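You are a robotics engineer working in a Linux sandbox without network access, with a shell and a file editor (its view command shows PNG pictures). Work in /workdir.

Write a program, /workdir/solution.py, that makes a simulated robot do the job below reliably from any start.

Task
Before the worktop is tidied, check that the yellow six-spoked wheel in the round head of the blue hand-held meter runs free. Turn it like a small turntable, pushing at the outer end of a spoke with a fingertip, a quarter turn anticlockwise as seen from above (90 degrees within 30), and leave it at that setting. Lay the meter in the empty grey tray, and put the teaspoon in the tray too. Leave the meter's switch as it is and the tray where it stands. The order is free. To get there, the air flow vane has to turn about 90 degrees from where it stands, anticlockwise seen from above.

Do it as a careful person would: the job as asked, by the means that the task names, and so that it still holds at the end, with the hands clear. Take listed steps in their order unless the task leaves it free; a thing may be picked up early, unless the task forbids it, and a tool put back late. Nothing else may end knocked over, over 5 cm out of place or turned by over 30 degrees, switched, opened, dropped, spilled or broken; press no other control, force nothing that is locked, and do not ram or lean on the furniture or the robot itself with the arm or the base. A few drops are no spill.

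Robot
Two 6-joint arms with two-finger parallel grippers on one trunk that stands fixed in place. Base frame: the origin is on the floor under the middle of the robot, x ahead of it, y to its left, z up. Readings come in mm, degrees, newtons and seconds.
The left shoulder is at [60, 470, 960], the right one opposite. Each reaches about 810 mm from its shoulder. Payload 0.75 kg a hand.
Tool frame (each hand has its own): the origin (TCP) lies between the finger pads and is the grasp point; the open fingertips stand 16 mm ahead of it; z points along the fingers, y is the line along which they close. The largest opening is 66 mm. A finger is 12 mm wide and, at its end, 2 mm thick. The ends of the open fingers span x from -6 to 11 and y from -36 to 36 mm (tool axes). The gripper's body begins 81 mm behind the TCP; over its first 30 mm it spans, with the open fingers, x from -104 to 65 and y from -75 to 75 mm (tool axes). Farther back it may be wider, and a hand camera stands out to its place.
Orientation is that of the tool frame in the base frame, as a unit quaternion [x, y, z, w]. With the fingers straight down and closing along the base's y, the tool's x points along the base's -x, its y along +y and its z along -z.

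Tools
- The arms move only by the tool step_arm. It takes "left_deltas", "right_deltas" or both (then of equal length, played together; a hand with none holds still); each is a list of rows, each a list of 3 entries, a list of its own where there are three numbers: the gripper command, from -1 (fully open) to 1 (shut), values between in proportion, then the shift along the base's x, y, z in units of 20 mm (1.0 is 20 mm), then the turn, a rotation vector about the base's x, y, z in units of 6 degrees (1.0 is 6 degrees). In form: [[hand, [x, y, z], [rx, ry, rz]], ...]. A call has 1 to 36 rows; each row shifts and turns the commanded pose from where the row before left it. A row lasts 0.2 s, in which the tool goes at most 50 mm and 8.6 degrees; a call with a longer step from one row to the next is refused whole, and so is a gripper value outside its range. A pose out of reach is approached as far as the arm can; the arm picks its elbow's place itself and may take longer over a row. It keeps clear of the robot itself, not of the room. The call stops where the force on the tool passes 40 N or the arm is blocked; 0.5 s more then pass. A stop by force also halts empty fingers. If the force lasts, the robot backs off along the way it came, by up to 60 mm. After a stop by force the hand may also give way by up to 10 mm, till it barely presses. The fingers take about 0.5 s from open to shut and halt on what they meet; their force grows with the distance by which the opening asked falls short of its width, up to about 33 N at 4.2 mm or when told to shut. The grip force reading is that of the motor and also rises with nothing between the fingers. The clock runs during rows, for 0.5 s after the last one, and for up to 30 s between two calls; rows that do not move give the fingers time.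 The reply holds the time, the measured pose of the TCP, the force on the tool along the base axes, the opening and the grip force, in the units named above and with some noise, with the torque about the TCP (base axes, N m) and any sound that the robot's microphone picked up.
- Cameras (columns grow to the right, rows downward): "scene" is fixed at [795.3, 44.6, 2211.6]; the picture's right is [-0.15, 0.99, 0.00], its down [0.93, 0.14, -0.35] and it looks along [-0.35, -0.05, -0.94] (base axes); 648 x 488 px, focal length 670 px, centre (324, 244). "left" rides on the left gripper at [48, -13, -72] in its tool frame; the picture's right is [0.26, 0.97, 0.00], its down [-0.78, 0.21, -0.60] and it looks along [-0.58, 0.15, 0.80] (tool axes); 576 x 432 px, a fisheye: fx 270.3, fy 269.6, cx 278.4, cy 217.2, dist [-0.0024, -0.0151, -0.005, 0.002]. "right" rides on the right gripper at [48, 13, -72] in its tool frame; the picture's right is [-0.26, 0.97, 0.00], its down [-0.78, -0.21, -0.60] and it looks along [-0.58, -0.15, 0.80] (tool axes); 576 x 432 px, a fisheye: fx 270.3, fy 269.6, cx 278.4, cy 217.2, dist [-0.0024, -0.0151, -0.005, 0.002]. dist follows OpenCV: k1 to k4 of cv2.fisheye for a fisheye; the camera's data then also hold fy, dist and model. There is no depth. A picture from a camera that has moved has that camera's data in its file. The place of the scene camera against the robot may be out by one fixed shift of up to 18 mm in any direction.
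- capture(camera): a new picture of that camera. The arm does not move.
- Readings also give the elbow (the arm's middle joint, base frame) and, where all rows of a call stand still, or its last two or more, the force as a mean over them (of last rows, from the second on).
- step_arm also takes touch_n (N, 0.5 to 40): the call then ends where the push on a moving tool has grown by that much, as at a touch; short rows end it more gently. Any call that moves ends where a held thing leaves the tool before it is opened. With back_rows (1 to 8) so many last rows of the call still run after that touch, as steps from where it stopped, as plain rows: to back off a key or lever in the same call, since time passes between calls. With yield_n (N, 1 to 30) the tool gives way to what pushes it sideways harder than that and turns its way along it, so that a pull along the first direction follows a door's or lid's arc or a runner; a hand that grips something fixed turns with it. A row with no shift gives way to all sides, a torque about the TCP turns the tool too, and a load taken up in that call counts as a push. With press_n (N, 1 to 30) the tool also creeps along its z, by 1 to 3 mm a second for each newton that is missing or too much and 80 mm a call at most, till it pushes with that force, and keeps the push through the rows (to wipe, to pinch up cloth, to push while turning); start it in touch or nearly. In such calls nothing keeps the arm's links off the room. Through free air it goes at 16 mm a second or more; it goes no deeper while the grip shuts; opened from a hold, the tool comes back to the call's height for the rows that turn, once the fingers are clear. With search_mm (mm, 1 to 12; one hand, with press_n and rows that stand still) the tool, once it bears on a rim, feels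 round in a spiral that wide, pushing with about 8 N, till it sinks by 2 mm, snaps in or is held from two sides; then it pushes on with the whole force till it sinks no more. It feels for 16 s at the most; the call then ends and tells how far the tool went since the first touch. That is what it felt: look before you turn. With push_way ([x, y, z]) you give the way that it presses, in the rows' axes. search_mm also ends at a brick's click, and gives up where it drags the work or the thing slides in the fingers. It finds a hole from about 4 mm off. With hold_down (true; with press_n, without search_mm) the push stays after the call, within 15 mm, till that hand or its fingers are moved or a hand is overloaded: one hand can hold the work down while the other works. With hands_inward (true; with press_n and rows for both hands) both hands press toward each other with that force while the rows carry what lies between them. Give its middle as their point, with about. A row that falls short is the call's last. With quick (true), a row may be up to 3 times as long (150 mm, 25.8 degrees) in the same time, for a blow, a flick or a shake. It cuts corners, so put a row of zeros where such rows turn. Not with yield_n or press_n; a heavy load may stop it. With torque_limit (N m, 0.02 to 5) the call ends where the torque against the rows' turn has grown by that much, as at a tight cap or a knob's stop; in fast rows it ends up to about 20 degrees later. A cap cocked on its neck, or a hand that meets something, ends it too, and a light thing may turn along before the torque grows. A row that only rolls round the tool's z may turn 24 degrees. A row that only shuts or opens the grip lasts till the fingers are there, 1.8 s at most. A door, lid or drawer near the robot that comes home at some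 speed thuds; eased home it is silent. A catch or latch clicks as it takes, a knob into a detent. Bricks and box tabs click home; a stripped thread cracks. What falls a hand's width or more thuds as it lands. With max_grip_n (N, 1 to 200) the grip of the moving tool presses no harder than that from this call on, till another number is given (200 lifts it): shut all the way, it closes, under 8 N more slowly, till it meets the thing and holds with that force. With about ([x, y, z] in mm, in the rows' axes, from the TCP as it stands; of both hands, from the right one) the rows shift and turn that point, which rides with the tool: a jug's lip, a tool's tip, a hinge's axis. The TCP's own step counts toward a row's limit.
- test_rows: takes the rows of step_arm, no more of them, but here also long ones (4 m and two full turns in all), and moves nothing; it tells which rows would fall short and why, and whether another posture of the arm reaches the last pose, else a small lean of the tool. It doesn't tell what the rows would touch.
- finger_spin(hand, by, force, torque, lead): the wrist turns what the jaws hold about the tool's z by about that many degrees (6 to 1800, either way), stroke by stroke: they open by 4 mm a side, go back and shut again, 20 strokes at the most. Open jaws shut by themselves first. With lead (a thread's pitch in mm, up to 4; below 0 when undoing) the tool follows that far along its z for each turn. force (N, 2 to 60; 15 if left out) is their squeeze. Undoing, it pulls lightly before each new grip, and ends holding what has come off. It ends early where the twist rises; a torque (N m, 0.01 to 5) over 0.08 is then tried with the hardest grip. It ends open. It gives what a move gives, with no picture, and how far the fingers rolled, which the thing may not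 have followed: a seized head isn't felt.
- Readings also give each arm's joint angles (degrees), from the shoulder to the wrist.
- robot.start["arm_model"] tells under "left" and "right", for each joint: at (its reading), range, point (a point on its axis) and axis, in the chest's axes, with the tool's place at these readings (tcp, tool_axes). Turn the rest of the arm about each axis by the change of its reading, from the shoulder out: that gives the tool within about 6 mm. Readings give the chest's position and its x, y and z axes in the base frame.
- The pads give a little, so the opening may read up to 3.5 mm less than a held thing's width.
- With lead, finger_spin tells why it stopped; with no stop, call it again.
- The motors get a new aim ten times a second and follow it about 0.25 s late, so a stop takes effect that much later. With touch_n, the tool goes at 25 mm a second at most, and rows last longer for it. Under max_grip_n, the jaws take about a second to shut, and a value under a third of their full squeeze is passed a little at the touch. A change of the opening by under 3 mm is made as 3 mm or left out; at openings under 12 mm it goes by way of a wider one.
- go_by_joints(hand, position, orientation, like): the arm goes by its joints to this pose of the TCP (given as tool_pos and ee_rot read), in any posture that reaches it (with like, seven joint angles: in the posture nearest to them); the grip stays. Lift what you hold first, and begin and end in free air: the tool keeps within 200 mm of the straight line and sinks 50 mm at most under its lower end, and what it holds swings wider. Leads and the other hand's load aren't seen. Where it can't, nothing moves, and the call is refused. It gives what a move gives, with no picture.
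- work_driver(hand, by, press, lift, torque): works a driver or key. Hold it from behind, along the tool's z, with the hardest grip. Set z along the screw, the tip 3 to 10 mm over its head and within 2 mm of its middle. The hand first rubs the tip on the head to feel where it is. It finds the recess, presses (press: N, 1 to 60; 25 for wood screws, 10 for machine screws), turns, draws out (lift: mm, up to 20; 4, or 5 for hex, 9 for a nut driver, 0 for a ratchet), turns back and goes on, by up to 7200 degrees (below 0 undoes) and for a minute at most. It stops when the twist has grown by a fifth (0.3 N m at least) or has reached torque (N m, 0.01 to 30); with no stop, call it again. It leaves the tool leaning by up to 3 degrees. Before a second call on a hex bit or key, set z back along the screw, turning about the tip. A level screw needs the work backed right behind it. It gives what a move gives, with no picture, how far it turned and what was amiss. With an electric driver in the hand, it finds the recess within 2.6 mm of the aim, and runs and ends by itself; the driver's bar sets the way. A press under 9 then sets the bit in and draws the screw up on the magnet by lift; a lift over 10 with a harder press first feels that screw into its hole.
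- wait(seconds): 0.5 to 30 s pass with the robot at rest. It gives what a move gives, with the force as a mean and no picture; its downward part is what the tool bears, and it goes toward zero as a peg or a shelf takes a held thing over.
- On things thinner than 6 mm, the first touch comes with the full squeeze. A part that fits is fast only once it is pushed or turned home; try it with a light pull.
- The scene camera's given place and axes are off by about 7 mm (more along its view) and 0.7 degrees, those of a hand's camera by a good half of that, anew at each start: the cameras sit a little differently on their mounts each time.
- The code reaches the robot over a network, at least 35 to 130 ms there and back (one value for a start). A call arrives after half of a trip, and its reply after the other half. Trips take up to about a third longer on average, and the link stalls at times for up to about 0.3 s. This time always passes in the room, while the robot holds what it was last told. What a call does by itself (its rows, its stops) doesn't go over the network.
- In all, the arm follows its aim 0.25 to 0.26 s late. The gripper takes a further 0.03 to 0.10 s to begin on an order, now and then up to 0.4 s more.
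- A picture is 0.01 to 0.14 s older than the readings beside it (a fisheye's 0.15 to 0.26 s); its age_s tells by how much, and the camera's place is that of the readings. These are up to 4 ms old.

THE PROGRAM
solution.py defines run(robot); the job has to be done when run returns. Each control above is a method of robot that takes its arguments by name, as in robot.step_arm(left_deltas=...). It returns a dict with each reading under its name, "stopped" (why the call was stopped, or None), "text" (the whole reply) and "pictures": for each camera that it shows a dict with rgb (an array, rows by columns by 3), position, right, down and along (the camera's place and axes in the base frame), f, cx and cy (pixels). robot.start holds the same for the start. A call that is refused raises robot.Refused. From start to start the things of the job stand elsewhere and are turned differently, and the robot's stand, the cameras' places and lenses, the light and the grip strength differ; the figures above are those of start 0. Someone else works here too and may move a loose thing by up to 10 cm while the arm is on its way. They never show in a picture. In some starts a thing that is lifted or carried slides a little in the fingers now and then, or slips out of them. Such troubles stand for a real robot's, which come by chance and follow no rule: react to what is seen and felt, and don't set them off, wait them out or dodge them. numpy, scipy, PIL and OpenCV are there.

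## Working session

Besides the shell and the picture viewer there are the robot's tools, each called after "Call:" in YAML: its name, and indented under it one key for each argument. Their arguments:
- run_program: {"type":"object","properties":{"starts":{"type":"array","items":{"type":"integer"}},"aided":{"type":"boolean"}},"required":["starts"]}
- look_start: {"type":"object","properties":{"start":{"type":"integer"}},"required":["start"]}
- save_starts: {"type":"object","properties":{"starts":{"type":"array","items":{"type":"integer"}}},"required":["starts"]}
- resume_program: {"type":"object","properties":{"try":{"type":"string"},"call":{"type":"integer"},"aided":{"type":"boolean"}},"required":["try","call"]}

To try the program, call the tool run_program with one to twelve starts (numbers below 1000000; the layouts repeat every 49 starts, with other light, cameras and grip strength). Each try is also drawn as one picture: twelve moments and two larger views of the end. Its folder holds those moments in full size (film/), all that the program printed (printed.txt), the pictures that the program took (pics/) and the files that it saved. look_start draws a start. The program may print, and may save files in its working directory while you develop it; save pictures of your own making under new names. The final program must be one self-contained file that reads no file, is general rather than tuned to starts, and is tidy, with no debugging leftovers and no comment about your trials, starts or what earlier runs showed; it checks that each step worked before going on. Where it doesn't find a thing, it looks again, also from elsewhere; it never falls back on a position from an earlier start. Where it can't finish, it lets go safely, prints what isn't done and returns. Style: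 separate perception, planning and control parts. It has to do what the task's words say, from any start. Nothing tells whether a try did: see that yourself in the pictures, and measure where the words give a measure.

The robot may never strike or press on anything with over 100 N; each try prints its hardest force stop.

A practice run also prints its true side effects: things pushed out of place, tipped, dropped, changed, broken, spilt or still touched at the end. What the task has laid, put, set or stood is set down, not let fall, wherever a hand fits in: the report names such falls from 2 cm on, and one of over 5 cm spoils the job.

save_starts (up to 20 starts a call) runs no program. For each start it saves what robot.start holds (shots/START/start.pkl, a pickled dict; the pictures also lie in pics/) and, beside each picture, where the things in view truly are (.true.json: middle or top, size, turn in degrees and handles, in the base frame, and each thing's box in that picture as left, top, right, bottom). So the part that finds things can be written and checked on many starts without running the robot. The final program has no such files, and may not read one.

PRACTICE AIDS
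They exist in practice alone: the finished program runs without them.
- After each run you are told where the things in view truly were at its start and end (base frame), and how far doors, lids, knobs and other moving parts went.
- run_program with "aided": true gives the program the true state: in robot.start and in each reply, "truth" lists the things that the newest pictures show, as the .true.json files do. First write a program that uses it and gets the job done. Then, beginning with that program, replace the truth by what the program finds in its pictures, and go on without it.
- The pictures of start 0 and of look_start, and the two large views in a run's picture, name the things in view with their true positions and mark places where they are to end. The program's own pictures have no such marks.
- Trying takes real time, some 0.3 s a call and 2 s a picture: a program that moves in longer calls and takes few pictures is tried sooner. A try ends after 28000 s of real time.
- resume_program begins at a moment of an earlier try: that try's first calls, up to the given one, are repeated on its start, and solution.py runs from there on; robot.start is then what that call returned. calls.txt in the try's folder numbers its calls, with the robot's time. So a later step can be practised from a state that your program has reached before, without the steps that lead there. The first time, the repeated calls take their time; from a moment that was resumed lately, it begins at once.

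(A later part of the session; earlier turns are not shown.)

```bash
cd /workdir && wc -l src/*.py && cat src/h_job.py
```

```text
  178 src/a_head.py
  325 src/b_view.py
  109 src/c_meter.py
  124 src/d_world.py
  129 src/e_kin.py
  194 src/f_plan.py
  138 src/g_arm.py
  401 src/h_job.py
 1598 total


Held = namedtuple("Held", "shape hold origin")


class Job:
    """The steps of the job, each of which looks whether it worked."""

    ROUGH, CLOSE, TRACKED = (30, 6, 12), (6, 2, 3), (3, 1, 1)

    def __init__(self, robot):
        self.robot = robot
        self.arms = {side: Arm(robot, side) for side in ("left", "right")}
        self.kinematics = {side: arm.kinematics for side, arm in self.arms.items()}
        self.world, self.wheel = World(), Wheel()
        self.scene_shift, self.meter_by_hand = np.zeros(3), None
        self.misses, self.failed_carries, self.stops_made = defaultdict(list), defaultdict(list), Counter()
        self.meter, self.held, self.stowed, self.fallen = METER, None, set(), set()

    # ---- Looking ----

    def survey(self):
        """Park the hands, and find the things with the scene camera. What a hand's camera has seen
        lying in the tray is left as it is."""
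        self.park()
        view, poses = View(self.robot.capture(camera="scene")["pictures"]["scene"]), self.world.poses
        view.camera = pose(self.scene_shift) @ view.camera
        settled = self.stowed and self.stowed | {TRAY}
        for shape in (shape for shape in (self.meter, SPOON, TRAY) if shape not in settled):
            around = poses.get(shape) if shape in (TRAY, TOPPLED) else None
            frame = search_for(shape, view, self.false_places(shape), around)
            if frame is not None:
                poses[shape] = self.align_scene(view, frame) if shape is METER else frame
        if TRAY not in poses:
            self.search_by_hand(TRAY)
        self.world.map_worktop(view)

    def align_scene(self, view, meter):
        """Shift the scene camera so that it agrees with the hands' last sight of the meter."""
        by_hand, self.meter_by_hand = self.meter_by_hand, None
        if by_hand is None or distance(meter, by_hand) > 45:
            return meter
        shift = (by_hand - meter)[:3, 3] * [1, 1, 0]
        self.scene_shift += shift
        view.camera = pose(shift) @ view.camera
        return pose(shift) @ meter

    def false_places(self, shape):
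        """Places where a thing seemed to be, but a close look has missed it more than once."""
        return [place for place in self.misses[shape] if (distance(np.array(self.misses[shape]), place) < 35).sum() > 1]

    def search_by_hand(self, shape):
        """Look for a thing in the tray, and from one place after another above the worktop."""
        def views():
            for arm in self.arms.values() if shape is not TRAY else ():
                yield self.inspect(TRAY, self.use(arm.side)), self.world.poses[TRAY]
            for point in grid((420, 560), (0, 220, -220, 440, -440), [WORKTOP_Z]):
                arm = self.nearest_arm(point)
                arm.move(arm.kinematics.lookout(point, LOOKOUT_HEIGHT + 50))
                yield arm.look(), None

        for view, tray in views():
            frame = search_for(shape, self.without_meter(view, shape), self.false_places(shape), tray, tray)
            if frame is not None:
                self.world.poses[shape] = frame
                return
        raise Trouble("the %s is nowhere to be seen" % shape.name)

    def without_meter(self, view, shape):
        """The meter's edges could pass for the spoon, and are left out when that is sought."""
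        if shape is SPOON and self.meter in self.stowed:
            view.hide_thing(self.meter, self.world.poses[self.meter])
        return view

    def observe(self, arm, view, shape, spread):
        """Measure a lying thing near where it is thought to be. Returns whether it is there."""
        tray = self.world.tray_under(shape)
        sighting = measure(shape, view, self.world.poses[shape], spread, tray)
        if sighting is None:
            return False
        frame, height = sighting.pose, WORKTOP_Z + (0 if tray is None else TRAY_FLOOR)
        if shape in (METER, TRAY) and tilt_of(frame) < 9 and abs(frame[2, 3] - height) < 18:
            frame = arm.level(view, frame, height)
        self.world.update(shape, frame)
        self.stowed.discard(shape)
        if shape is not TRAY and self.world.in_tray(shape) and tilt_of(frame) < 9:
            self.stowed.add(shape)
        if shape is METER:
            self.meter_by_hand = frame
        if sighting.spoke is not None:
            self.wheel.note(sighting.spoke)
        return True

    def inspect(self, shape, arm=None):
        """Measure a thing from above with a hand's camera, also if it has been moved meanwhile."""
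        if shape not in self.world.poses:
            self.search_by_hand(shape)
        expected = self.world.poses[shape]
        arm = arm or self.nearest_arm(expected[:3, 3])
        for height in (LOOKOUT_HEIGHT, LOOKOUT_HEIGHT - 25):
            arm.move(arm.kinematics.lookout(self.world.poses[shape][:3, 3], height))
            view = self.without_meter(arm.look(), shape)
            if self.observe(arm, view, shape, self.ROUGH):
                return view
            frame = search_for(shape, view, (), expected, self.world.tray_under(shape))
            self.world.poses[shape] = expected if frame is None else frame
        frame = self.world.poses.pop(shape)
        self.stowed -= set(GRIPS) if shape is TRAY else {shape}
        if shape is self.meter and self.find_fallen_meter(arm, view, flat_pose(*frame[:2, 3], yaw_of(frame))):
            if shape is not self.meter:
                raise Trouble("the meter has rolled over")
            return view
        self.misses[shape].append(expected)
        raise Trouble("the %s is not where it seemed to be" % shape.name)

    def find_fallen_meter(self, arm, view, near):
        """Look whether the meter leans on something near a pose, or lies on its side there."""
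        sightings = [measure(METER, view, guess, self.ROUGH) for guess in propped_up(METER, near)]
        best = max(filter(None, sightings), key=lambda sighting: sighting.share, default=None)
        frame = search_for(TOPPLED, view, (), near) if best is None else best.pose
        self.meter = TOPPLED if best is None and frame is not None else METER
        if frame is not None:
            self.world.poses[self.meter] = frame
        return frame is not None and self.observe(arm, view, self.meter, self.CLOSE)

    def check_tray(self, arm):
        """Look into the tray, and note what lies properly in it."""
        view = self.inspect(TRAY, arm)
        for shape in (self.meter, SPOON):
            self.stowed.discard(shape)
            if self.world.in_tray(shape) and self.observe(arm, view, shape, self.ROUGH):
                view.hide_thing(shape, self.world.poses[shape])

    # ---- Moving ----

    def park(self):
        for arm in self.arms.values():
            arm.park()

    def use(self, side):
        """An arm to work with; the other is put out of its way."""
        for arm in self.arms.values():
            if arm.side != side:
                arm.park()
        return self.arms[side]

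    def nearest_arm(self, point):
        return self.use(min(self.arms, key=lambda side: np.linalg.norm(self.kinematics[side].shoulder - point)))

    def approach(self, arm, shape, target, spread, tolerance, planned):
        """Go to the pose that target() gives for a thing's pose, and look and correct till it is met."""
        for _ in range(4):
            arm.move(target(self.world.poses[shape]), 120 if spread is self.ROUGH else 50)
            if not self.observe(arm, arm.look(), shape, spread):
                raise Trouble("the %s was lost from sight" % shape.name)
            frame = self.world.poses[shape]
            if distance(frame, planned) > 30 or abs(wrap(yaw_of(frame) - yaw_of(planned))) > 15:
                raise Trouble("the %s has been moved" % shape.name)
            miss = (arm.tool - arm.kinematics.within_reach(target(frame)))[:3, 3]
            if np.linalg.norm(miss * [1, 1, 0.4]) < tolerance:
                return
        if np.linalg.norm(miss * [1, 1, 0.4]) > 2.5 * tolerance:
            raise Trouble("the hand does not get to its place over the %s" % shape.name)

    # ---- The wheel ----

    def read_wheel(self):
        self.inspect(self.meter)
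        if self.wheel.first is None or self.meter is TOPPLED:
            raise Trouble("the wheel's spokes cannot be made out")

    def turn_wheel(self):
        self.read_wheel()
        planned = self.world.poses[METER]
        stroke = plan_stroke(self.world, self.kinematics, self.wheel.spoke, self.wheel.lacking)
        arm = self.use(stroke.side)

        def above(height):
            return lambda meter: meter @ stroke.tool(stroke.start, height, min(arm.opening, PUSH_OPENING + 2))

        self.approach(arm, METER, above(80), self.ROUGH, 20, planned)
        arm.set_opening(PUSH_OPENING)
        self.approach(arm, METER, above(30), self.CLOSE, 4, planned)
        self.approach(arm, METER, above(14), self.TRACKED, 1.5, planned)
        self.approach(arm, METER, above(6), self.TRACKED, 1.5, planned)
        lacking = self.wheel.lacking
        self.push_round(arm, stroke)
        for height in (6, 20):
            arm.move(raised(arm.tool, height), 25)
            self.track_wheel(arm, stroke.way * COASTING)
        arm.rise(FREE_HEIGHT)
        arm.set_opening(FULL_OPENING)
        self.inspect(METER, arm)
        if abs(self.wheel.lacking) > abs(lacking) - 8:
            raise Trouble("the wheel did not follow the fingertip")

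    def track_wheel(self, arm, expected):
        """Look at the wheel, which is expected to have turned by this much. Returns whether it was seen."""
        sighting = measure(METER, arm.look(), self.world.poses[METER], self.TRACKED)
        if sighting is None or sighting.spoke is None:
            return False
        self.world.update(METER, sighting.pose)
        self.wheel.note(sighting.spoke, expected)
        return True

    def push_round(self, arm, stroke):
        """Set the fingertip between two spokes and take it round, looking after each short step."""
        way, angle, depth = stroke.way, stroke.start, 0.0
        unseen, turned = 0.0, self.wheel.turned
        while True:
            arm.move(self.world.poses[METER] @ stroke.tool(angle, depth, arm.opening), 25)
            if self.track_wheel(arm, way * (COASTING + unseen / 2)):
                unseen = 0.0
            slip = way * (angle - stroke.start - (self.wheel.turned - turned))
            step = min(PUSH_STEP, way * self.wheel.lacking - unseen - 4, way * (stroke.end - angle) + 10)
            if step < 3 or unseen > 1.5 * PUSH_STEP or slip > 45:
                return
            tip = apply(inverse(self.world.poses[METER]) @ arm.tool, stroke.tip(arm.opening)) - HUB
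            depth = max(-0.5 if stroke.pitch else -1.5, min(tip[2] - 1.2, 0.5))
            angle, unseen = angle + way * step, unseen + step

    # ---- Carrying ----

    def stow(self, shape):
        """Take a thing to the tray, or as far as one arm can bring it. What has fallen into the tray
        is laid anew."""
        fallen = shape in self.fallen
        self.fallen.discard(shape)
        self.inspect(shape)
        if shape in self.stowed and not fallen:
            return
        if self.meter not in self.world.poses:
            raise Trouble("the meter might be in the way")
        goals = goal_places(self.world, self.kinematics, shape)
        carry = plan_carry(self.world, self.kinematics, shape, goals, self.failed_carries[shape], self.stops_made[shape])
        self.failed_carries[shape].append(carry)
        arm, to_tray = self.use(carry.side), self.world.over_tray(carry.place[:3, 3])
        from_tray = inverse(self.world.poses[TRAY])
        if to_tray:
            self.check_tray(arm)
        self.pick(arm, shape, carry.hold)
        if to_tray:
            place = self.carry_to_tray(arm, from_tray @ carry.place, (from_tray @ goals[0], goals[1]))
        else:
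            place = carry.place
            self.carry_to(arm, place)
        self.set_down(arm, place)
        self.failed_carries[shape].clear()
        if to_tray:
            self.check_tray(arm)
        else:
            self.stops_made[shape] += 1
            self.inspect(shape, arm)

    def pick(self, arm, shape, hold):
        grip, planned = GRIPS[shape], self.world.poses[shape]

        def above(height):
            return lambda thing: pose(height * thing[:3, 2]) @ arm.kinematics.leaned(thing @ hold, grip.take.lean)

        def drawn_back(thing):
            return arm.kinematics.tipped(above(34)(thing) @ pose([0, 0, -55]))

        self.approach(arm, shape, drawn_back, self.ROUGH, 15, planned)
        arm.set_opening(grip.take.opening)
        self.approach(arm, shape, above(42 if shape is TOPPLED else 34), self.CLOSE, 2 if shape is METER else 3, planned)
        thing = self.world.poses[shape]
        if shape is SPOON:
            self.touch_down(arm, above(0)(thing))
        elif arm.lower(above(-1)(thing)) and distance(arm.tool, thing @ hold) > 7:
            raise Trouble("the fingers met something on their way round the meter")
        arm.set_opening(0, 6)
        self.held = Held(shape, hold, self.world.poses.pop(shape))
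        self.stowed.discard(shape)
        self.check_hold(arm)

    def check_hold(self, arm):
        """Make sure that the thing is in the hand, and see how it sits there. Returns the picture."""
        shape, hold, _ = self.held
        view = arm.look()
        if not GRIPS[shape].held[0] < arm.opening < GRIPS[shape].held[1]:
            raise Trouble("the %s is not in the fingers" % shape.name)
        if shape is METER:
            guess = arm.tool @ inverse(hold)
            sighting = measure(shape, view, guess, (4, 4, 3)) or measure(shape, view, guess, (12, 12, 4))
            if sighting is not None:
                self.held = self.held._replace(hold=inverse(sighting.pose) @ arm.tool)
                if sighting.spoke is not None:
                    self.wheel.note(sighting.spoke)
        view.hide_thing(shape, arm.tool @ inverse(self.held.hold))
        return view

    def carry_to(self, arm, place):
        """Lift the held thing and bring it above a place."""
        shape, hold, _ = self.held
        thing = arm.tool @ inverse(hold)
        start, end = (flat_pose(*frame[:2, 3], yaw_of(frame), WORKTOP_Z + CARRY_HEIGHT) for frame in (thing, place))
        path = carry_path(self.world, arm.kinematics, shape, hold, start, end)
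        if thing[2, 3] < start[2, 3] - 10 or path[0, 2, 3] > arm.tool[2, 3] + 10:
            lift = raised(start @ hold, max(path[0, 2, 3] - (start @ hold)[2, 3], 0))
            arm.move(arm.kinematics.tipped(arm.kinematics.leaned(lift, GRIPS[shape].release.lean)), 60)
            self.check_hold(arm)
            path = carry_path(self.world, arm.kinematics, shape, self.held.hold, start, end)
        for piece in np.array_split(path, 1 + len(path) // 8):  # The arm sags as it reaches out.
            arm.follow(piece)

    def carry_to_tray(self, arm, place, goals):
        """Bring the held thing above a place in the tray, given in the tray's frame like the other
        goals. Returns the place for it that the last look shows best."""
        shape = self.held.shape
        for attempt in range(4):
            self.carry_to(arm, self.world.poses[TRAY] @ place)
            self.observe(arm, self.check_hold(arm), TRAY, self.CLOSE)
            tray = self.world.poses[TRAY]
            goal = best_goal(self.world, arm.kinematics, shape, self.held.hold, (tray @ goals[0], goals[1]), tray @ place)
            place = inverse(tray) @ goal
            miss = (arm.tool - goal @ self.held.hold)[:2, 3]
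            askew = wrap(yaw_of(arm.tool @ inverse(self.held.hold)) - yaw_of(goal))
            if np.hypot(*miss) < 4 + 2 * attempt and abs(askew) < 4 + attempt:
                break
        return goal

    def touch_down(self, arm, target):
        """Lower the hand till it touches, which it should do near a pose."""
        for _ in range(2):  # A joint that reverses can stall the hand for a moment.
            if not (arm.lower(raised(target, 14)) or arm.lower(raised(target, -24), 5.5)):
                raise Trouble("the hand found no surface")
            if arm.tool[2, 3] < target[2, 3] + 14:
                return
        raise Trouble("the hand met something too soon")

    def set_down(self, arm, place):
        shape, hold, _ = self.held
        release = GRIPS[shape].release
        self.touch_down(arm, arm.kinematics.leaned(place @ hold, release.lean))
        if shape is SPOON:
            arm.move(raised(arm.tool, 4), 20)  # Fingertips that open on the tray's floor drag it along.
        arm.set_opening(release.opening, 5)
        self.held, self.world.poses[shape] = None, place
        arm.move(arm.kinematics.tipped(raised(arm.tool, CARRY_HEIGHT)), 50)
        arm.rise(FREE_HEIGHT)
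        arm.set_opening(FULL_OPENING)

    def let_go(self):
        """After trouble: lay down what a hand still holds, note where it has lost a thing, and take
        the hands up."""
        for arm in self.arms.values():
            if self.held is not None and arm.grip == 1 and arm.opening > GRIPS[self.held.shape].held[0]:
                try:
                    self.carry_to(arm, self.held.origin)
                    self.set_down(arm, self.held.origin)
                except Trouble:
                    arm.lower(raised(arm.tool, WORKTOP_Z - arm.tool[2, 3]))
                    arm.set_opening(arm.opening + 10)
            elif self.held is not None and arm.grip == 1:
                thing = arm.tool @ inverse(self.held.hold)
                self.world.poses[self.held.shape] = flat_pose(*thing[:2, 3], yaw_of(thing))
                self.fallen.add(self.held.shape)
            arm.rise(FREE_HEIGHT)
        self.held = None

    # ---- The whole job ----

    def steps_left(self):
        """What is still to do, as {what is not done: the step that does it}."""
        steps = {}
        if self.wheel.first is None:
            steps["the wheel is not looked at"] = self.read_wheel
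        elif abs(self.wheel.lacking) > WHEEL_TOLERANCE - (4 if self.world.in_tray(METER) else 8):
            steps["the wheel is not at a quarter turn"] = self.turn_wheel
        for shape in (self.meter, SPOON):
            if shape not in self.stowed - self.fallen:
                steps["the %s is not in the tray" % shape.name] = partial(self.stow, shape)
        return steps


def run(robot):
    job, failures = Job(robot), Counter()
    troubles = Trouble, robot.Refused, LookupError, ValueError
    for _ in range(MOST_ROUNDS):
        task = "the things are not found"
        try:
            job.let_go()
            job.survey()
            steps = job.steps_left()
            task = next((name for name in steps if failures[name] < MOST_FAILURES), None)
            if task is None:
                break
            steps[task]()
        except troubles as trouble:
            print("Trouble: %s." % trouble)
            failures[task] += 1
            if failures["the things are not found"] >= MOST_FAILURES:
                break
    try:
        job.let_go()
        job.park()
    except troubles as trouble:
        print("The hands are not clear: %s." % trouble)
    for name in job.steps_left():
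        print("Not done: %s." % name)
```

```bash
cd /workdir && cat src/a_head.py src/c_meter.py src/d_world.py
```

```text
"""Turn the air flow meter's wheel a quarter turn, then lay the meter and the teaspoon in the tray.

Lengths are in mm and angles in degrees. A pose is a 4 x 4 matrix, or a stack of them. The frame of
a thing has its origin under the thing's middle on the surface it lies on, x along its length, z up.
"""
import copy
import itertools
from collections import Counter, defaultdict, namedtuple
from functools import cached_property, partial, reduce

import cv2
import numpy as np
from scipy import ndimage
from scipy.spatial.transform import Rotation

# ======================================================================================
# Shapes and sizes
# ======================================================================================

WORKTOP_Z = 915.0
WORK_X, WORK_Y = (200.0, 760.0), (-680.0, 680.0)
WHEEL_TURN, WHEEL_TOLERANCE = 90.0, 30.0

# A thing is made of boxes (x from, x to, y from, y to, top). The meter's x points to its round
# head, the spoon's to its bowl.
Shape = namedtuple("Shape", "name boxes")
BODY, HEAD, SWITCH = (-89, 33, -27, 27, 28), (33, 89, -28, 28, 19.6), (-72, -46, -9, 9, 52)
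METER = Shape("meter", (BODY, HEAD, SWITCH))
TOPPLED = Shape("toppled meter", ((-89, 89, -28, 28, 56),))
SPOON = Shape("teaspoon", ((-70, 25, -4.5, 4.5, 14), (25, 70, -14.5, 14.5, 12)))
TRAY = Shape("tray", ((-110, 110, 75, 80, 40), (-110, 110, -80, -75, 40),
                      (105, 110, -80, 80, 40), (-110, -105, -80, 80, 40)))
TRAY_OUTSIDE, TRAY_INSIDE, TRAY_TOP, TRAY_FLOOR = np.array([110.0, 80.0]), np.array([105.0, 75.0]), 40.0, 3.0
LEAST_LIKENESS = {METER: 0.33, TOPPLED: 0.4, SPOON: 0.35, TRAY: 0.3}

DISPLAY_X, DISPLAY_HALF_WIDTH = (-13.6, 12.6), 21.5
HUB = np.array([61.0, 0.0, 10.6])
RING_INNER, RING_OUTER, RING_TOP = 23.7, 27.8, 19.6
SPOKE_LENGTH, SPOKE_HALF_WIDTH, SPOKE_PITCH = 20.1, 3.65, 60.0
BOWL, BOWL_HALF = np.array([47.5, 0.0, 8.0]), np.array([22.5, 14.5, 0.0])

# Hand, in the tool frame. A finger is a wedge that ends in a thin edge along x.
FULL_OPENING = 66.0
TIP_Z, TIP_X, TIP_INSET = 16.0, (-0.7, 8.7), 0.6
CAMERA_MOUNT = {
    "left": ([48.2, -12.9, -71.6], [0.256, 0.9667, 0.0], [-0.577, 0.153, 0.8023]),
    "right": ([48.3, 12.9, -71.8], [-0.256, 0.9667, 0.0], [-0.577, -0.153, 0.8023]),
}

# How a thing is held: where along it, with the fingertips how high and at which slants to keep off a
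# wall; the opening and the greatest sideways lean for reach when taking it and when letting go; and
# the openings that mean it is in the hand.
Grip = namedtuple("Grip", "along tip_height slants take release held")
Handling = namedtuple("Handling", "opening lean")
GRIPS = {METER: Grip((-8, -22, 6), 7.0, [], Handling(FULL_OPENING, 7.0), Handling(63.0, 14.0), (48.0, 60.0)),
         TOPPLED: Grip((0,), 20.0, [], Handling(FULL_OPENING, 7.0), Handling(48.0, 14.0), (20.0, 40.0)),
         SPOON: Grip((-15, -30), 0.0, [18, -18], Handling(30.0, 10.0), Handling(20.0, 26.0), (0.5, 12.0))}
PUSH_OPENING, PUSH_RADIUS, PUSH_STEP = 22.0, 16.0, 12.0
COASTING = 9.0  # The wheel runs on after a push, so it is more often ahead of the fingertip than behind.
CARRY_HEIGHT, CARRY_MARGIN = TRAY_TOP + 14.0, 20.0
CLUTTER_HEIGHT, CLUTTER_MARGIN = 60.0, 28.0

# Near full stretch, the joints' friction reads as a large force that stops the arm.
LEAST_SLACK, GOOD_SLACK = 20.0, 38.0
MOST_BEND, MOST_LEAN, HOVER_TIP = 122.0, 28.0, 9.0
FIRM_TOUCH = 20.0
FREE_HEIGHT, LOOKOUT_HEIGHT = 100.0, 150.0
PARK = np.array([250.0, 560.0, 1130.0])
MOST_ROUNDS, MOST_FAILURES = 30, 7


class Trouble(Exception):
    """A step did not work."""


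# ======================================================================================
# Geometry
# ======================================================================================

def pose(position=(0, 0, 0), rotation=np.eye(3)):
    position = np.asarray(position, float)
    result = np.zeros(np.broadcast_shapes(position.shape[:-1], rotation.shape[:-2]) + (4, 4))
    result[..., :3, :3], result[..., :3, 3], result[..., 3, 3] = rotation, position, 1
    return result


def turn(vector):
    """Rotation matrix of a rotation vector."""
    return Rotation.from_rotvec(np.radians(vector)).as_matrix()


def turn_between(start, end):
    """Rotation vector that takes one pose's axes to another's."""
    return np.degrees(Rotation.from_matrix(end[:3, :3] @ start[:3, :3].T).as_rotvec())


def flat_pose(x, y, yaw, z=WORKTOP_Z):
    return pose(np.stack(np.broadcast_arrays(x, y, z), -1), turn(np.multiply.outer(yaw, [0, 0, 1])))


def yaw_of(frame):
    return np.degrees(np.arctan2(frame[..., 1, 0], frame[..., 0, 0]))


def tilt_of(frame):
    return np.degrees(np.arccos(np.clip(frame[..., 2, 2], -1, 1)))


def apply(frame, points):
    """Points of a frame in the frame outside it; a stack of frames gives a stack of point sets."""
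    points = np.asarray(points, float)
    shift = frame[..., None, :3, 3] if frame.ndim > 2 and points.ndim > 1 else frame[..., :3, 3]
    return points @ np.swapaxes(frame[..., :3, :3], -1, -2) + shift


def inverse(frame):
    return np.linalg.inv(frame)


def raised(frame, height):
    return pose([0, 0, height]) @ frame


def nudged(frame, change, about=(0, 0, 0)):
    """The pose shifted by change[:3] and turned by change[3:6] about a point, all in its own axes."""
    rotation = turn(change[..., 3:6])
    return frame @ pose(change[..., :3] + np.asarray(about) - rotation @ about, rotation)


def distance(first, second):
    return np.linalg.norm(first[..., :3, 3] - second[..., :3, 3], axis=-1)


def heading(angle):
    angle = np.radians(angle)
    return np.stack([np.cos(angle), np.sin(angle), np.zeros_like(angle)], -1)


def wrap(angle, period=360.0):
    return (angle + period / 2) % period - period / 2


def unit(vectors):
    return vectors / np.maximum(np.linalg.norm(vectors, axis=-1, keepdims=True), 1e-9)


def ramp(values, zero, one):
    return np.clip((values - zero) / (one - zero), 0, 1)


def grid(*axes):
    return np.array(list(itertools.product(*axes)), float)


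def border(x0, x1, y0, y1, heights, spacing):
    """Points round a rectangle, at each of the heights."""
    xs, ys = (np.linspace(low, high, int(np.ceil((high - low) / spacing)) + 1) for low, high in ((x0, x1), (y0, y1)))
    return np.r_[grid(xs, (y0, y1), heights), grid((x0, x1), ys, heights)]


def footprint(shape):
    return np.concatenate([border(*box[:4], [0], 14) for box in shape.boxes])


def propped_up(shape, frame):
    """Poses near a level one for a thing that has an end or a side on something."""
    tilted = nudged(frame, grid([0], [0], [0], (0, 24, -24), (0, 17, -17), [0])[1:])
    return pose(np.outer(WORKTOP_Z - apply(tilted, footprint(shape))[..., 2].min(1), (0, 0, 1))) @ tilted


def finger_corners(height, opening, sign):
    """Corners of a finger's cross-section at a height above its tip, those on its back first."""
    pad = opening / 2 - TIP_INSET
    xs = TIP_X[0] - 0.36 * height, TIP_X[1] + 0.22 * height + 0.5 * max(height - 45, 0)
    ys = pad + 1.5 + 0.35 * min(height, 50), pad + 0.05 * height
    return np.array([[x, sign * y, TIP_Z - height] for y in ys for x in xs])


DISPLAY, SPOKES, RING_INSIDE, RING_OUTSIDE = range(4)


def meter_outline(wheel):
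    outline = Outline()
    (x0, x1), half, z = DISPLAY_X, DISPLAY_HALF_WIDTH, BODY[4] + 0.3
    for x, sign in ((x0, -1), (x1, 1)):
        outline.add_line([x, -half, z], [x, half, z], [sign, 0, 0], DISPLAY, 12)
        outline.add_line([x0, sign * half, z], [x1, sign * half, z], [0, sign, 0], DISPLAY, 8)
    for angle in wheel + np.arange(0, 360, SPOKE_PITCH):
        along, across = heading(angle), heading(angle + 90)
        end, half = HUB + SPOKE_LENGTH * along, SPOKE_HALF_WIDTH * across
        for sign in (1, -1):
            outline.add_line(HUB + 8.5 * along + sign * half, end + sign * half, sign * across, SPOKES, 5)
        outline.add_line(end - 0.8 * half, end + 0.8 * half, along, SPOKES, 3)
    angles = np.arange(0, 360, 7.5)
    middle = np.r_[HUB[:2], RING_TOP]
    outline.add(middle + RING_INNER * heading(angles), heading(angles + 90), -heading(angles), RING_INSIDE)
    outline.add(middle + RING_OUTER * heading(angles), heading(angles + 90), heading(angles), RING_OUTSIDE)
    return outline


class MeterFit:
    """The meter's pose and its wheel's angle (known up to a spoke pitch), fitted to the edges near
    a guess. spread is how far off the guess may be in shift, tilt and yaw."""

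    def __init__(self, view, guess, spread):
        self.view = view
        red, green, blue = view.rgb.transpose(2, 0, 1)
        self.channels = [red, (red + green) / 2 - 0.5 * blue, blue, blue - red]
        shift, tilt, yaw = spread
        start, wheel = self.search(guess, shift)
        first = float(np.clip(3 * view.scale(apply(start, HUB)), 3, 7))

        def model(change):
            return meter_outline(wheel + change[6]), nudged(start, change, HUB)

        change, found = fit_outline(view, self.channels, model, self.showing, [shift] * 3 + [tilt, tilt, yaw, 8],
                                    (first, first, 4, 3, 2, 2), 8)
        outline, self.pose = model(change)
        self.wheel = wheel + change[6]
        self.found = np.bincount(outline.channel[found], minlength=4)
        self.share = found.sum() / max(self.showing(outline, self.pose).sum(), 1)
        self.wheel_seen = self.share > 0.55 and self.found[SPOKES] >= 14
        self.body_seen = self.share > 0.55 and self.found[DISPLAY] >= 14

    def showing(self, outline, frame):
        """Which outline points are hidden neither by the meter itself nor by the fingers."""
        points = outline.points
        rays = apply(inverse(frame), self.view.camera[:3, 3]) - points

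        def crossing(z):
            return points + rays * ((z - points[:, 2]) / rays[:, 2])[:, None]

        under_rim = np.linalg.norm(crossing(RING_TOP)[:, :2] - HUB[:2], axis=1) > RING_INNER - 0.8
        above = crossing(BODY[4])
        under_body = (above[:, 0] < BODY[1]) & (np.abs(above[:, 1]) < BODY[3])
        wall_shows = (rays * outline.outward).sum(1) > 0.05 * rays[:, 2]
        hidden = ((outline.channel == SPOKES) & under_rim) | ((outline.channel != DISPLAY) & under_body)
        hidden |= (outline.channel == RING_OUTSIDE) & (wall_shows | (points[:, 0] < HUB[0] - 15))
        return ~hidden & self.view.sees(apply(frame, points))

    def search(self, guess, shift):
        """The best shift of the guess and the best angle of the wheel."""
        steps = np.linspace(-1.5 * shift, 1.5 * shift, 11)
        frames = guess @ pose(grid(steps, steps, [-shift, 0, shift]))
        best = (-np.inf, guess, 0.0)
        for angle in np.arange(0, SPOKE_PITCH, 7.5):
            outline = meter_outline(angle)
            showing = self.showing(outline, guess)
            if showing.any():
                scores = edge_scores(self.view, self.channels, outline, frames, showing, 40)
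                if scores.max() > best[0]:
                    best = (scores.max(), frames[scores.argmax()], angle)
        return best[1:]


class TrayFit:
    """The tray's pose, fitted to the edges near a guess. Where neither end shows, the guess stands
    for its place lengthwise."""

    def __init__(self, view, guess):
        self.view = view
        greyness = 100 * cv2.GaussianBlur(np.clip(view.tint, -0.15, 0.5), (0, 0), 0.8)
        darkness = -30 * np.log(view.shade + 0.1)
        self.channels = [greyness, darkness, greyness + darkness]
        fits = [self.fit(guess @ pose(shift)) for shift in grid((0, -12, 12), (0, -12, 12), [3])]
        self.share, self.pose, self.found = self.fit(max(fits, key=lambda fit: fit[0])[1])
        ends, sides = self.found[::2], self.found[1::2]
        self.seen = self.share > 0.5 and ends.max() >= 5 and sides.max() >= 5
        self.sides_seen = self.share > 0.6 and sides.sum() >= 10
        if ends.max() < 5:
            self.pose = self.pose @ pose(apply(inverse(self.pose), guess[:3, 3]) * [1, 0, 0])

    def fit(self, start):
        """The share of the visible outline that lies on edges, the pose, and the points found on each side."""
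        outline, sides = Outline(), []
        for index, (ends, outward, facing) in enumerate(tray_sides(apply(inverse(start), self.view.camera[:3, 3]))):
            for height, channel in ((0, 0), (1, 1)) if facing else ((1, 2),):
                outline.add_line(*(ends * [1, 1, height]), outward, channel, 24)
                sides += [index] * 24

        def showing(_, frame):
            return self.view.sees(apply(frame, outline.points))

        change, found = fit_outline(self.view, self.channels, lambda values: (outline, nudged(start, values)),
                                    showing, [6, 6, 5, 2, 2, 3], (12, 8, 5, 3, 2), 5)
        fitted = nudged(start, change)
        return found.sum() / (showing(outline, fitted).sum() + 5), fitted, np.bincount(np.array(sides)[found], minlength=4)


Sighting = namedtuple("Sighting", "pose spoke share")


def pattern_of(shape, view, near, tray=None):
    if shape is SPOON:
        return spoon_pattern(view, near, tray)
    return toppled_pattern(view) if shape is TOPPLED else meter_pattern(view)


def search_for(shape, view, avoid=(), around=None, tray=None):
    """Look for a thing all over the worktop, or round a pose, which may be in a tray.
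    Returns its pose, or None."""
    spacing = 10 if shape is TRAY else 5
    spots = grid(np.arange(*WORK_X, spacing), np.arange(*WORK_Y, spacing), [WORKTOP_Z])
    if around is not None:
        spots = spots[np.linalg.norm(spots - around[:3, 3], axis=1) < 170]
    if not len(spots):
        return None
    nearest = spots[view.scale(spots).argmax()]
    pattern = tray_pattern(view, around) if shape is TRAY else pattern_of(shape, view, nearest, tray)
    frame, likeness = pattern.search(spots, avoid)
    return flat_pose(*frame[:2, 3], yaw_of(frame)) if likeness > LEAST_LIKENESS[shape] else None


def measure(shape, view, guess, spread, tray=None):
    """A thing's pose in a hand camera's picture near a guess and, for the meter, the angle of a
    spoke. spread is how far off the guess may be in shift, tilt and yaw. None if it is not there."""
    shift, tilt, yaw = spread
    if shape in (SPOON, TOPPLED):
        frame, likeness = pattern_of(shape, view, guess[:3, 3], tray).refine(guess, [shift, shift, 0, 0, 0, yaw])
        return Sighting(frame, None, likeness) if likeness > 0.7 * LEAST_LIKENESS[shape] else None
    rough = shift > 8
    if rough:
        pattern = meter_pattern(view, 0.5) if shape is METER else tray_pattern(view, guess)
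        guess, _ = pattern.refine(guess, [shift, shift, 12, tilt, tilt, yaw])
        spread = (4, 3, 2)
    if shape is TRAY:
        fit = TrayFit(view, guess)
        return Sighting(fit.pose, None, fit.share) if fit.seen or (fit.sides_seen and not rough) else None
    fit = MeterFit(view, guess, spread)
    if not (fit.wheel_seen or fit.body_seen):
        return None
    return Sighting(fit.pose, fit.wheel if fit.wheel_seen else None, fit.share)


class Wheel:
    """How far the wheel has turned. Its spokes are alike, so it is followed in small steps."""

    def __init__(self):
        self.first, self.turned = None, 0.0

    def note(self, spoke, expected=0.0):
        if self.first is None:
            self.first = spoke
        self.turned += expected + wrap(spoke - self.spoke - expected, SPOKE_PITCH)

    @property
    def spoke(self):
        return self.first + self.turned

    @property
    def lacking(self):
        return WHEEL_TURN - self.turned


class World:
    """Where the things are, and what else stands on the worktop."""

    CELL, CORNER, CELLS = 5.0, np.array([100.0, -800.0]), (170, 320)

    def __init__(self):
        self.poses = {}
        self.room = self.footing = np.zeros(self.CELLS)

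    def update(self, shape, frame):
        """Note a thing's pose. What lies in the tray keeps its place in it."""
        if shape is TRAY:
            change = frame @ inverse(self.poses[TRAY])
            self.poses.update({other: change @ self.poses[other] for other in GRIPS if self.in_tray(other)})
        self.poses[shape] = frame

    def map_worktop(self, view):
        """Measure for each cell how far off other things are (room), and bare wood ends (footing)."""
        cells = np.insert(self.CORNER + self.CELL * np.indices(self.CELLS).transpose(1, 2, 0), 2, WORKTOP_Z, 2)
        in_picture = view.sees(cells)
        for shape, frame in self.poses.items():
            view.hide_thing(shape, frame)
        covered = ndimage.binary_dilation(in_picture & ~view.sees(cells), iterations=2)
        wooden = in_picture & (view.at(view.woodiness, cells) > 0.5)
        bare = wooden & (view.at(view.shade, cells) > 0.6)
        wide = ndimage.binary_opening(bare, iterations=2)
        patches, _ = ndimage.label(wide | covered)
        largest = wide & (patches == 1 + np.bincount(patches[wide], minlength=2)[1:].argmax())
        worktop = np.zeros(self.CELLS, np.uint8)
        if largest.any():
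            cv2.fillConvexPoly(worktop, cv2.convexHull(cv2.findNonZero(largest.astype(np.uint8))), 1)
        worktop = ndimage.binary_erosion(worktop, iterations=2)
        self.room = self.CELL * ndimage.distance_transform_edt(~ndimage.binary_opening(worktop & ~wooden & ~covered))
        self.footing = self.CELL * ndimage.distance_transform_edt(worktop & ~ndimage.binary_opening(~bare & ~covered))

    def at(self, layer, points):
        cells = np.clip((points[..., :2] - self.CORNER) / self.CELL + 0.5, 0, np.array(self.CELLS) - 1).astype(int)
        return layer[cells[..., 0], cells[..., 1]]

    def obstacles(self, without):
        return [(box, frame) for shape, frame in self.poses.items() if shape is not without for box in shape.boxes]

    def clutter_gap(self, points):
        """How far points are beside the unknown things, and how far above them."""
        return np.maximum(self.at(self.room, points) - CLUTTER_MARGIN, 0), points[..., 2] - WORKTOP_Z - CLUTTER_HEIGHT

    def over_tray(self, points):
        return (np.abs(apply(inverse(self.poses[TRAY]), points)[..., :2]) < TRAY_OUTSIDE).all(-1)

    def tray_under(self, shape):
        """The tray's pose if a thing's middle is over it, else None."""
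        return self.poses[TRAY] if shape is not TRAY and self.over_tray(self.poses[shape][:3, 3]) else None

    def in_tray(self, shape):
        """Whether a thing is within the tray's rim. Only the meter's ends are measured well enough to count."""
        points = footprint(shape) * (1 if shape is METER else 0.7)
        return {shape, TRAY} <= set(self.poses) and self.over_tray(apply(self.poses[shape], points)).all()
```

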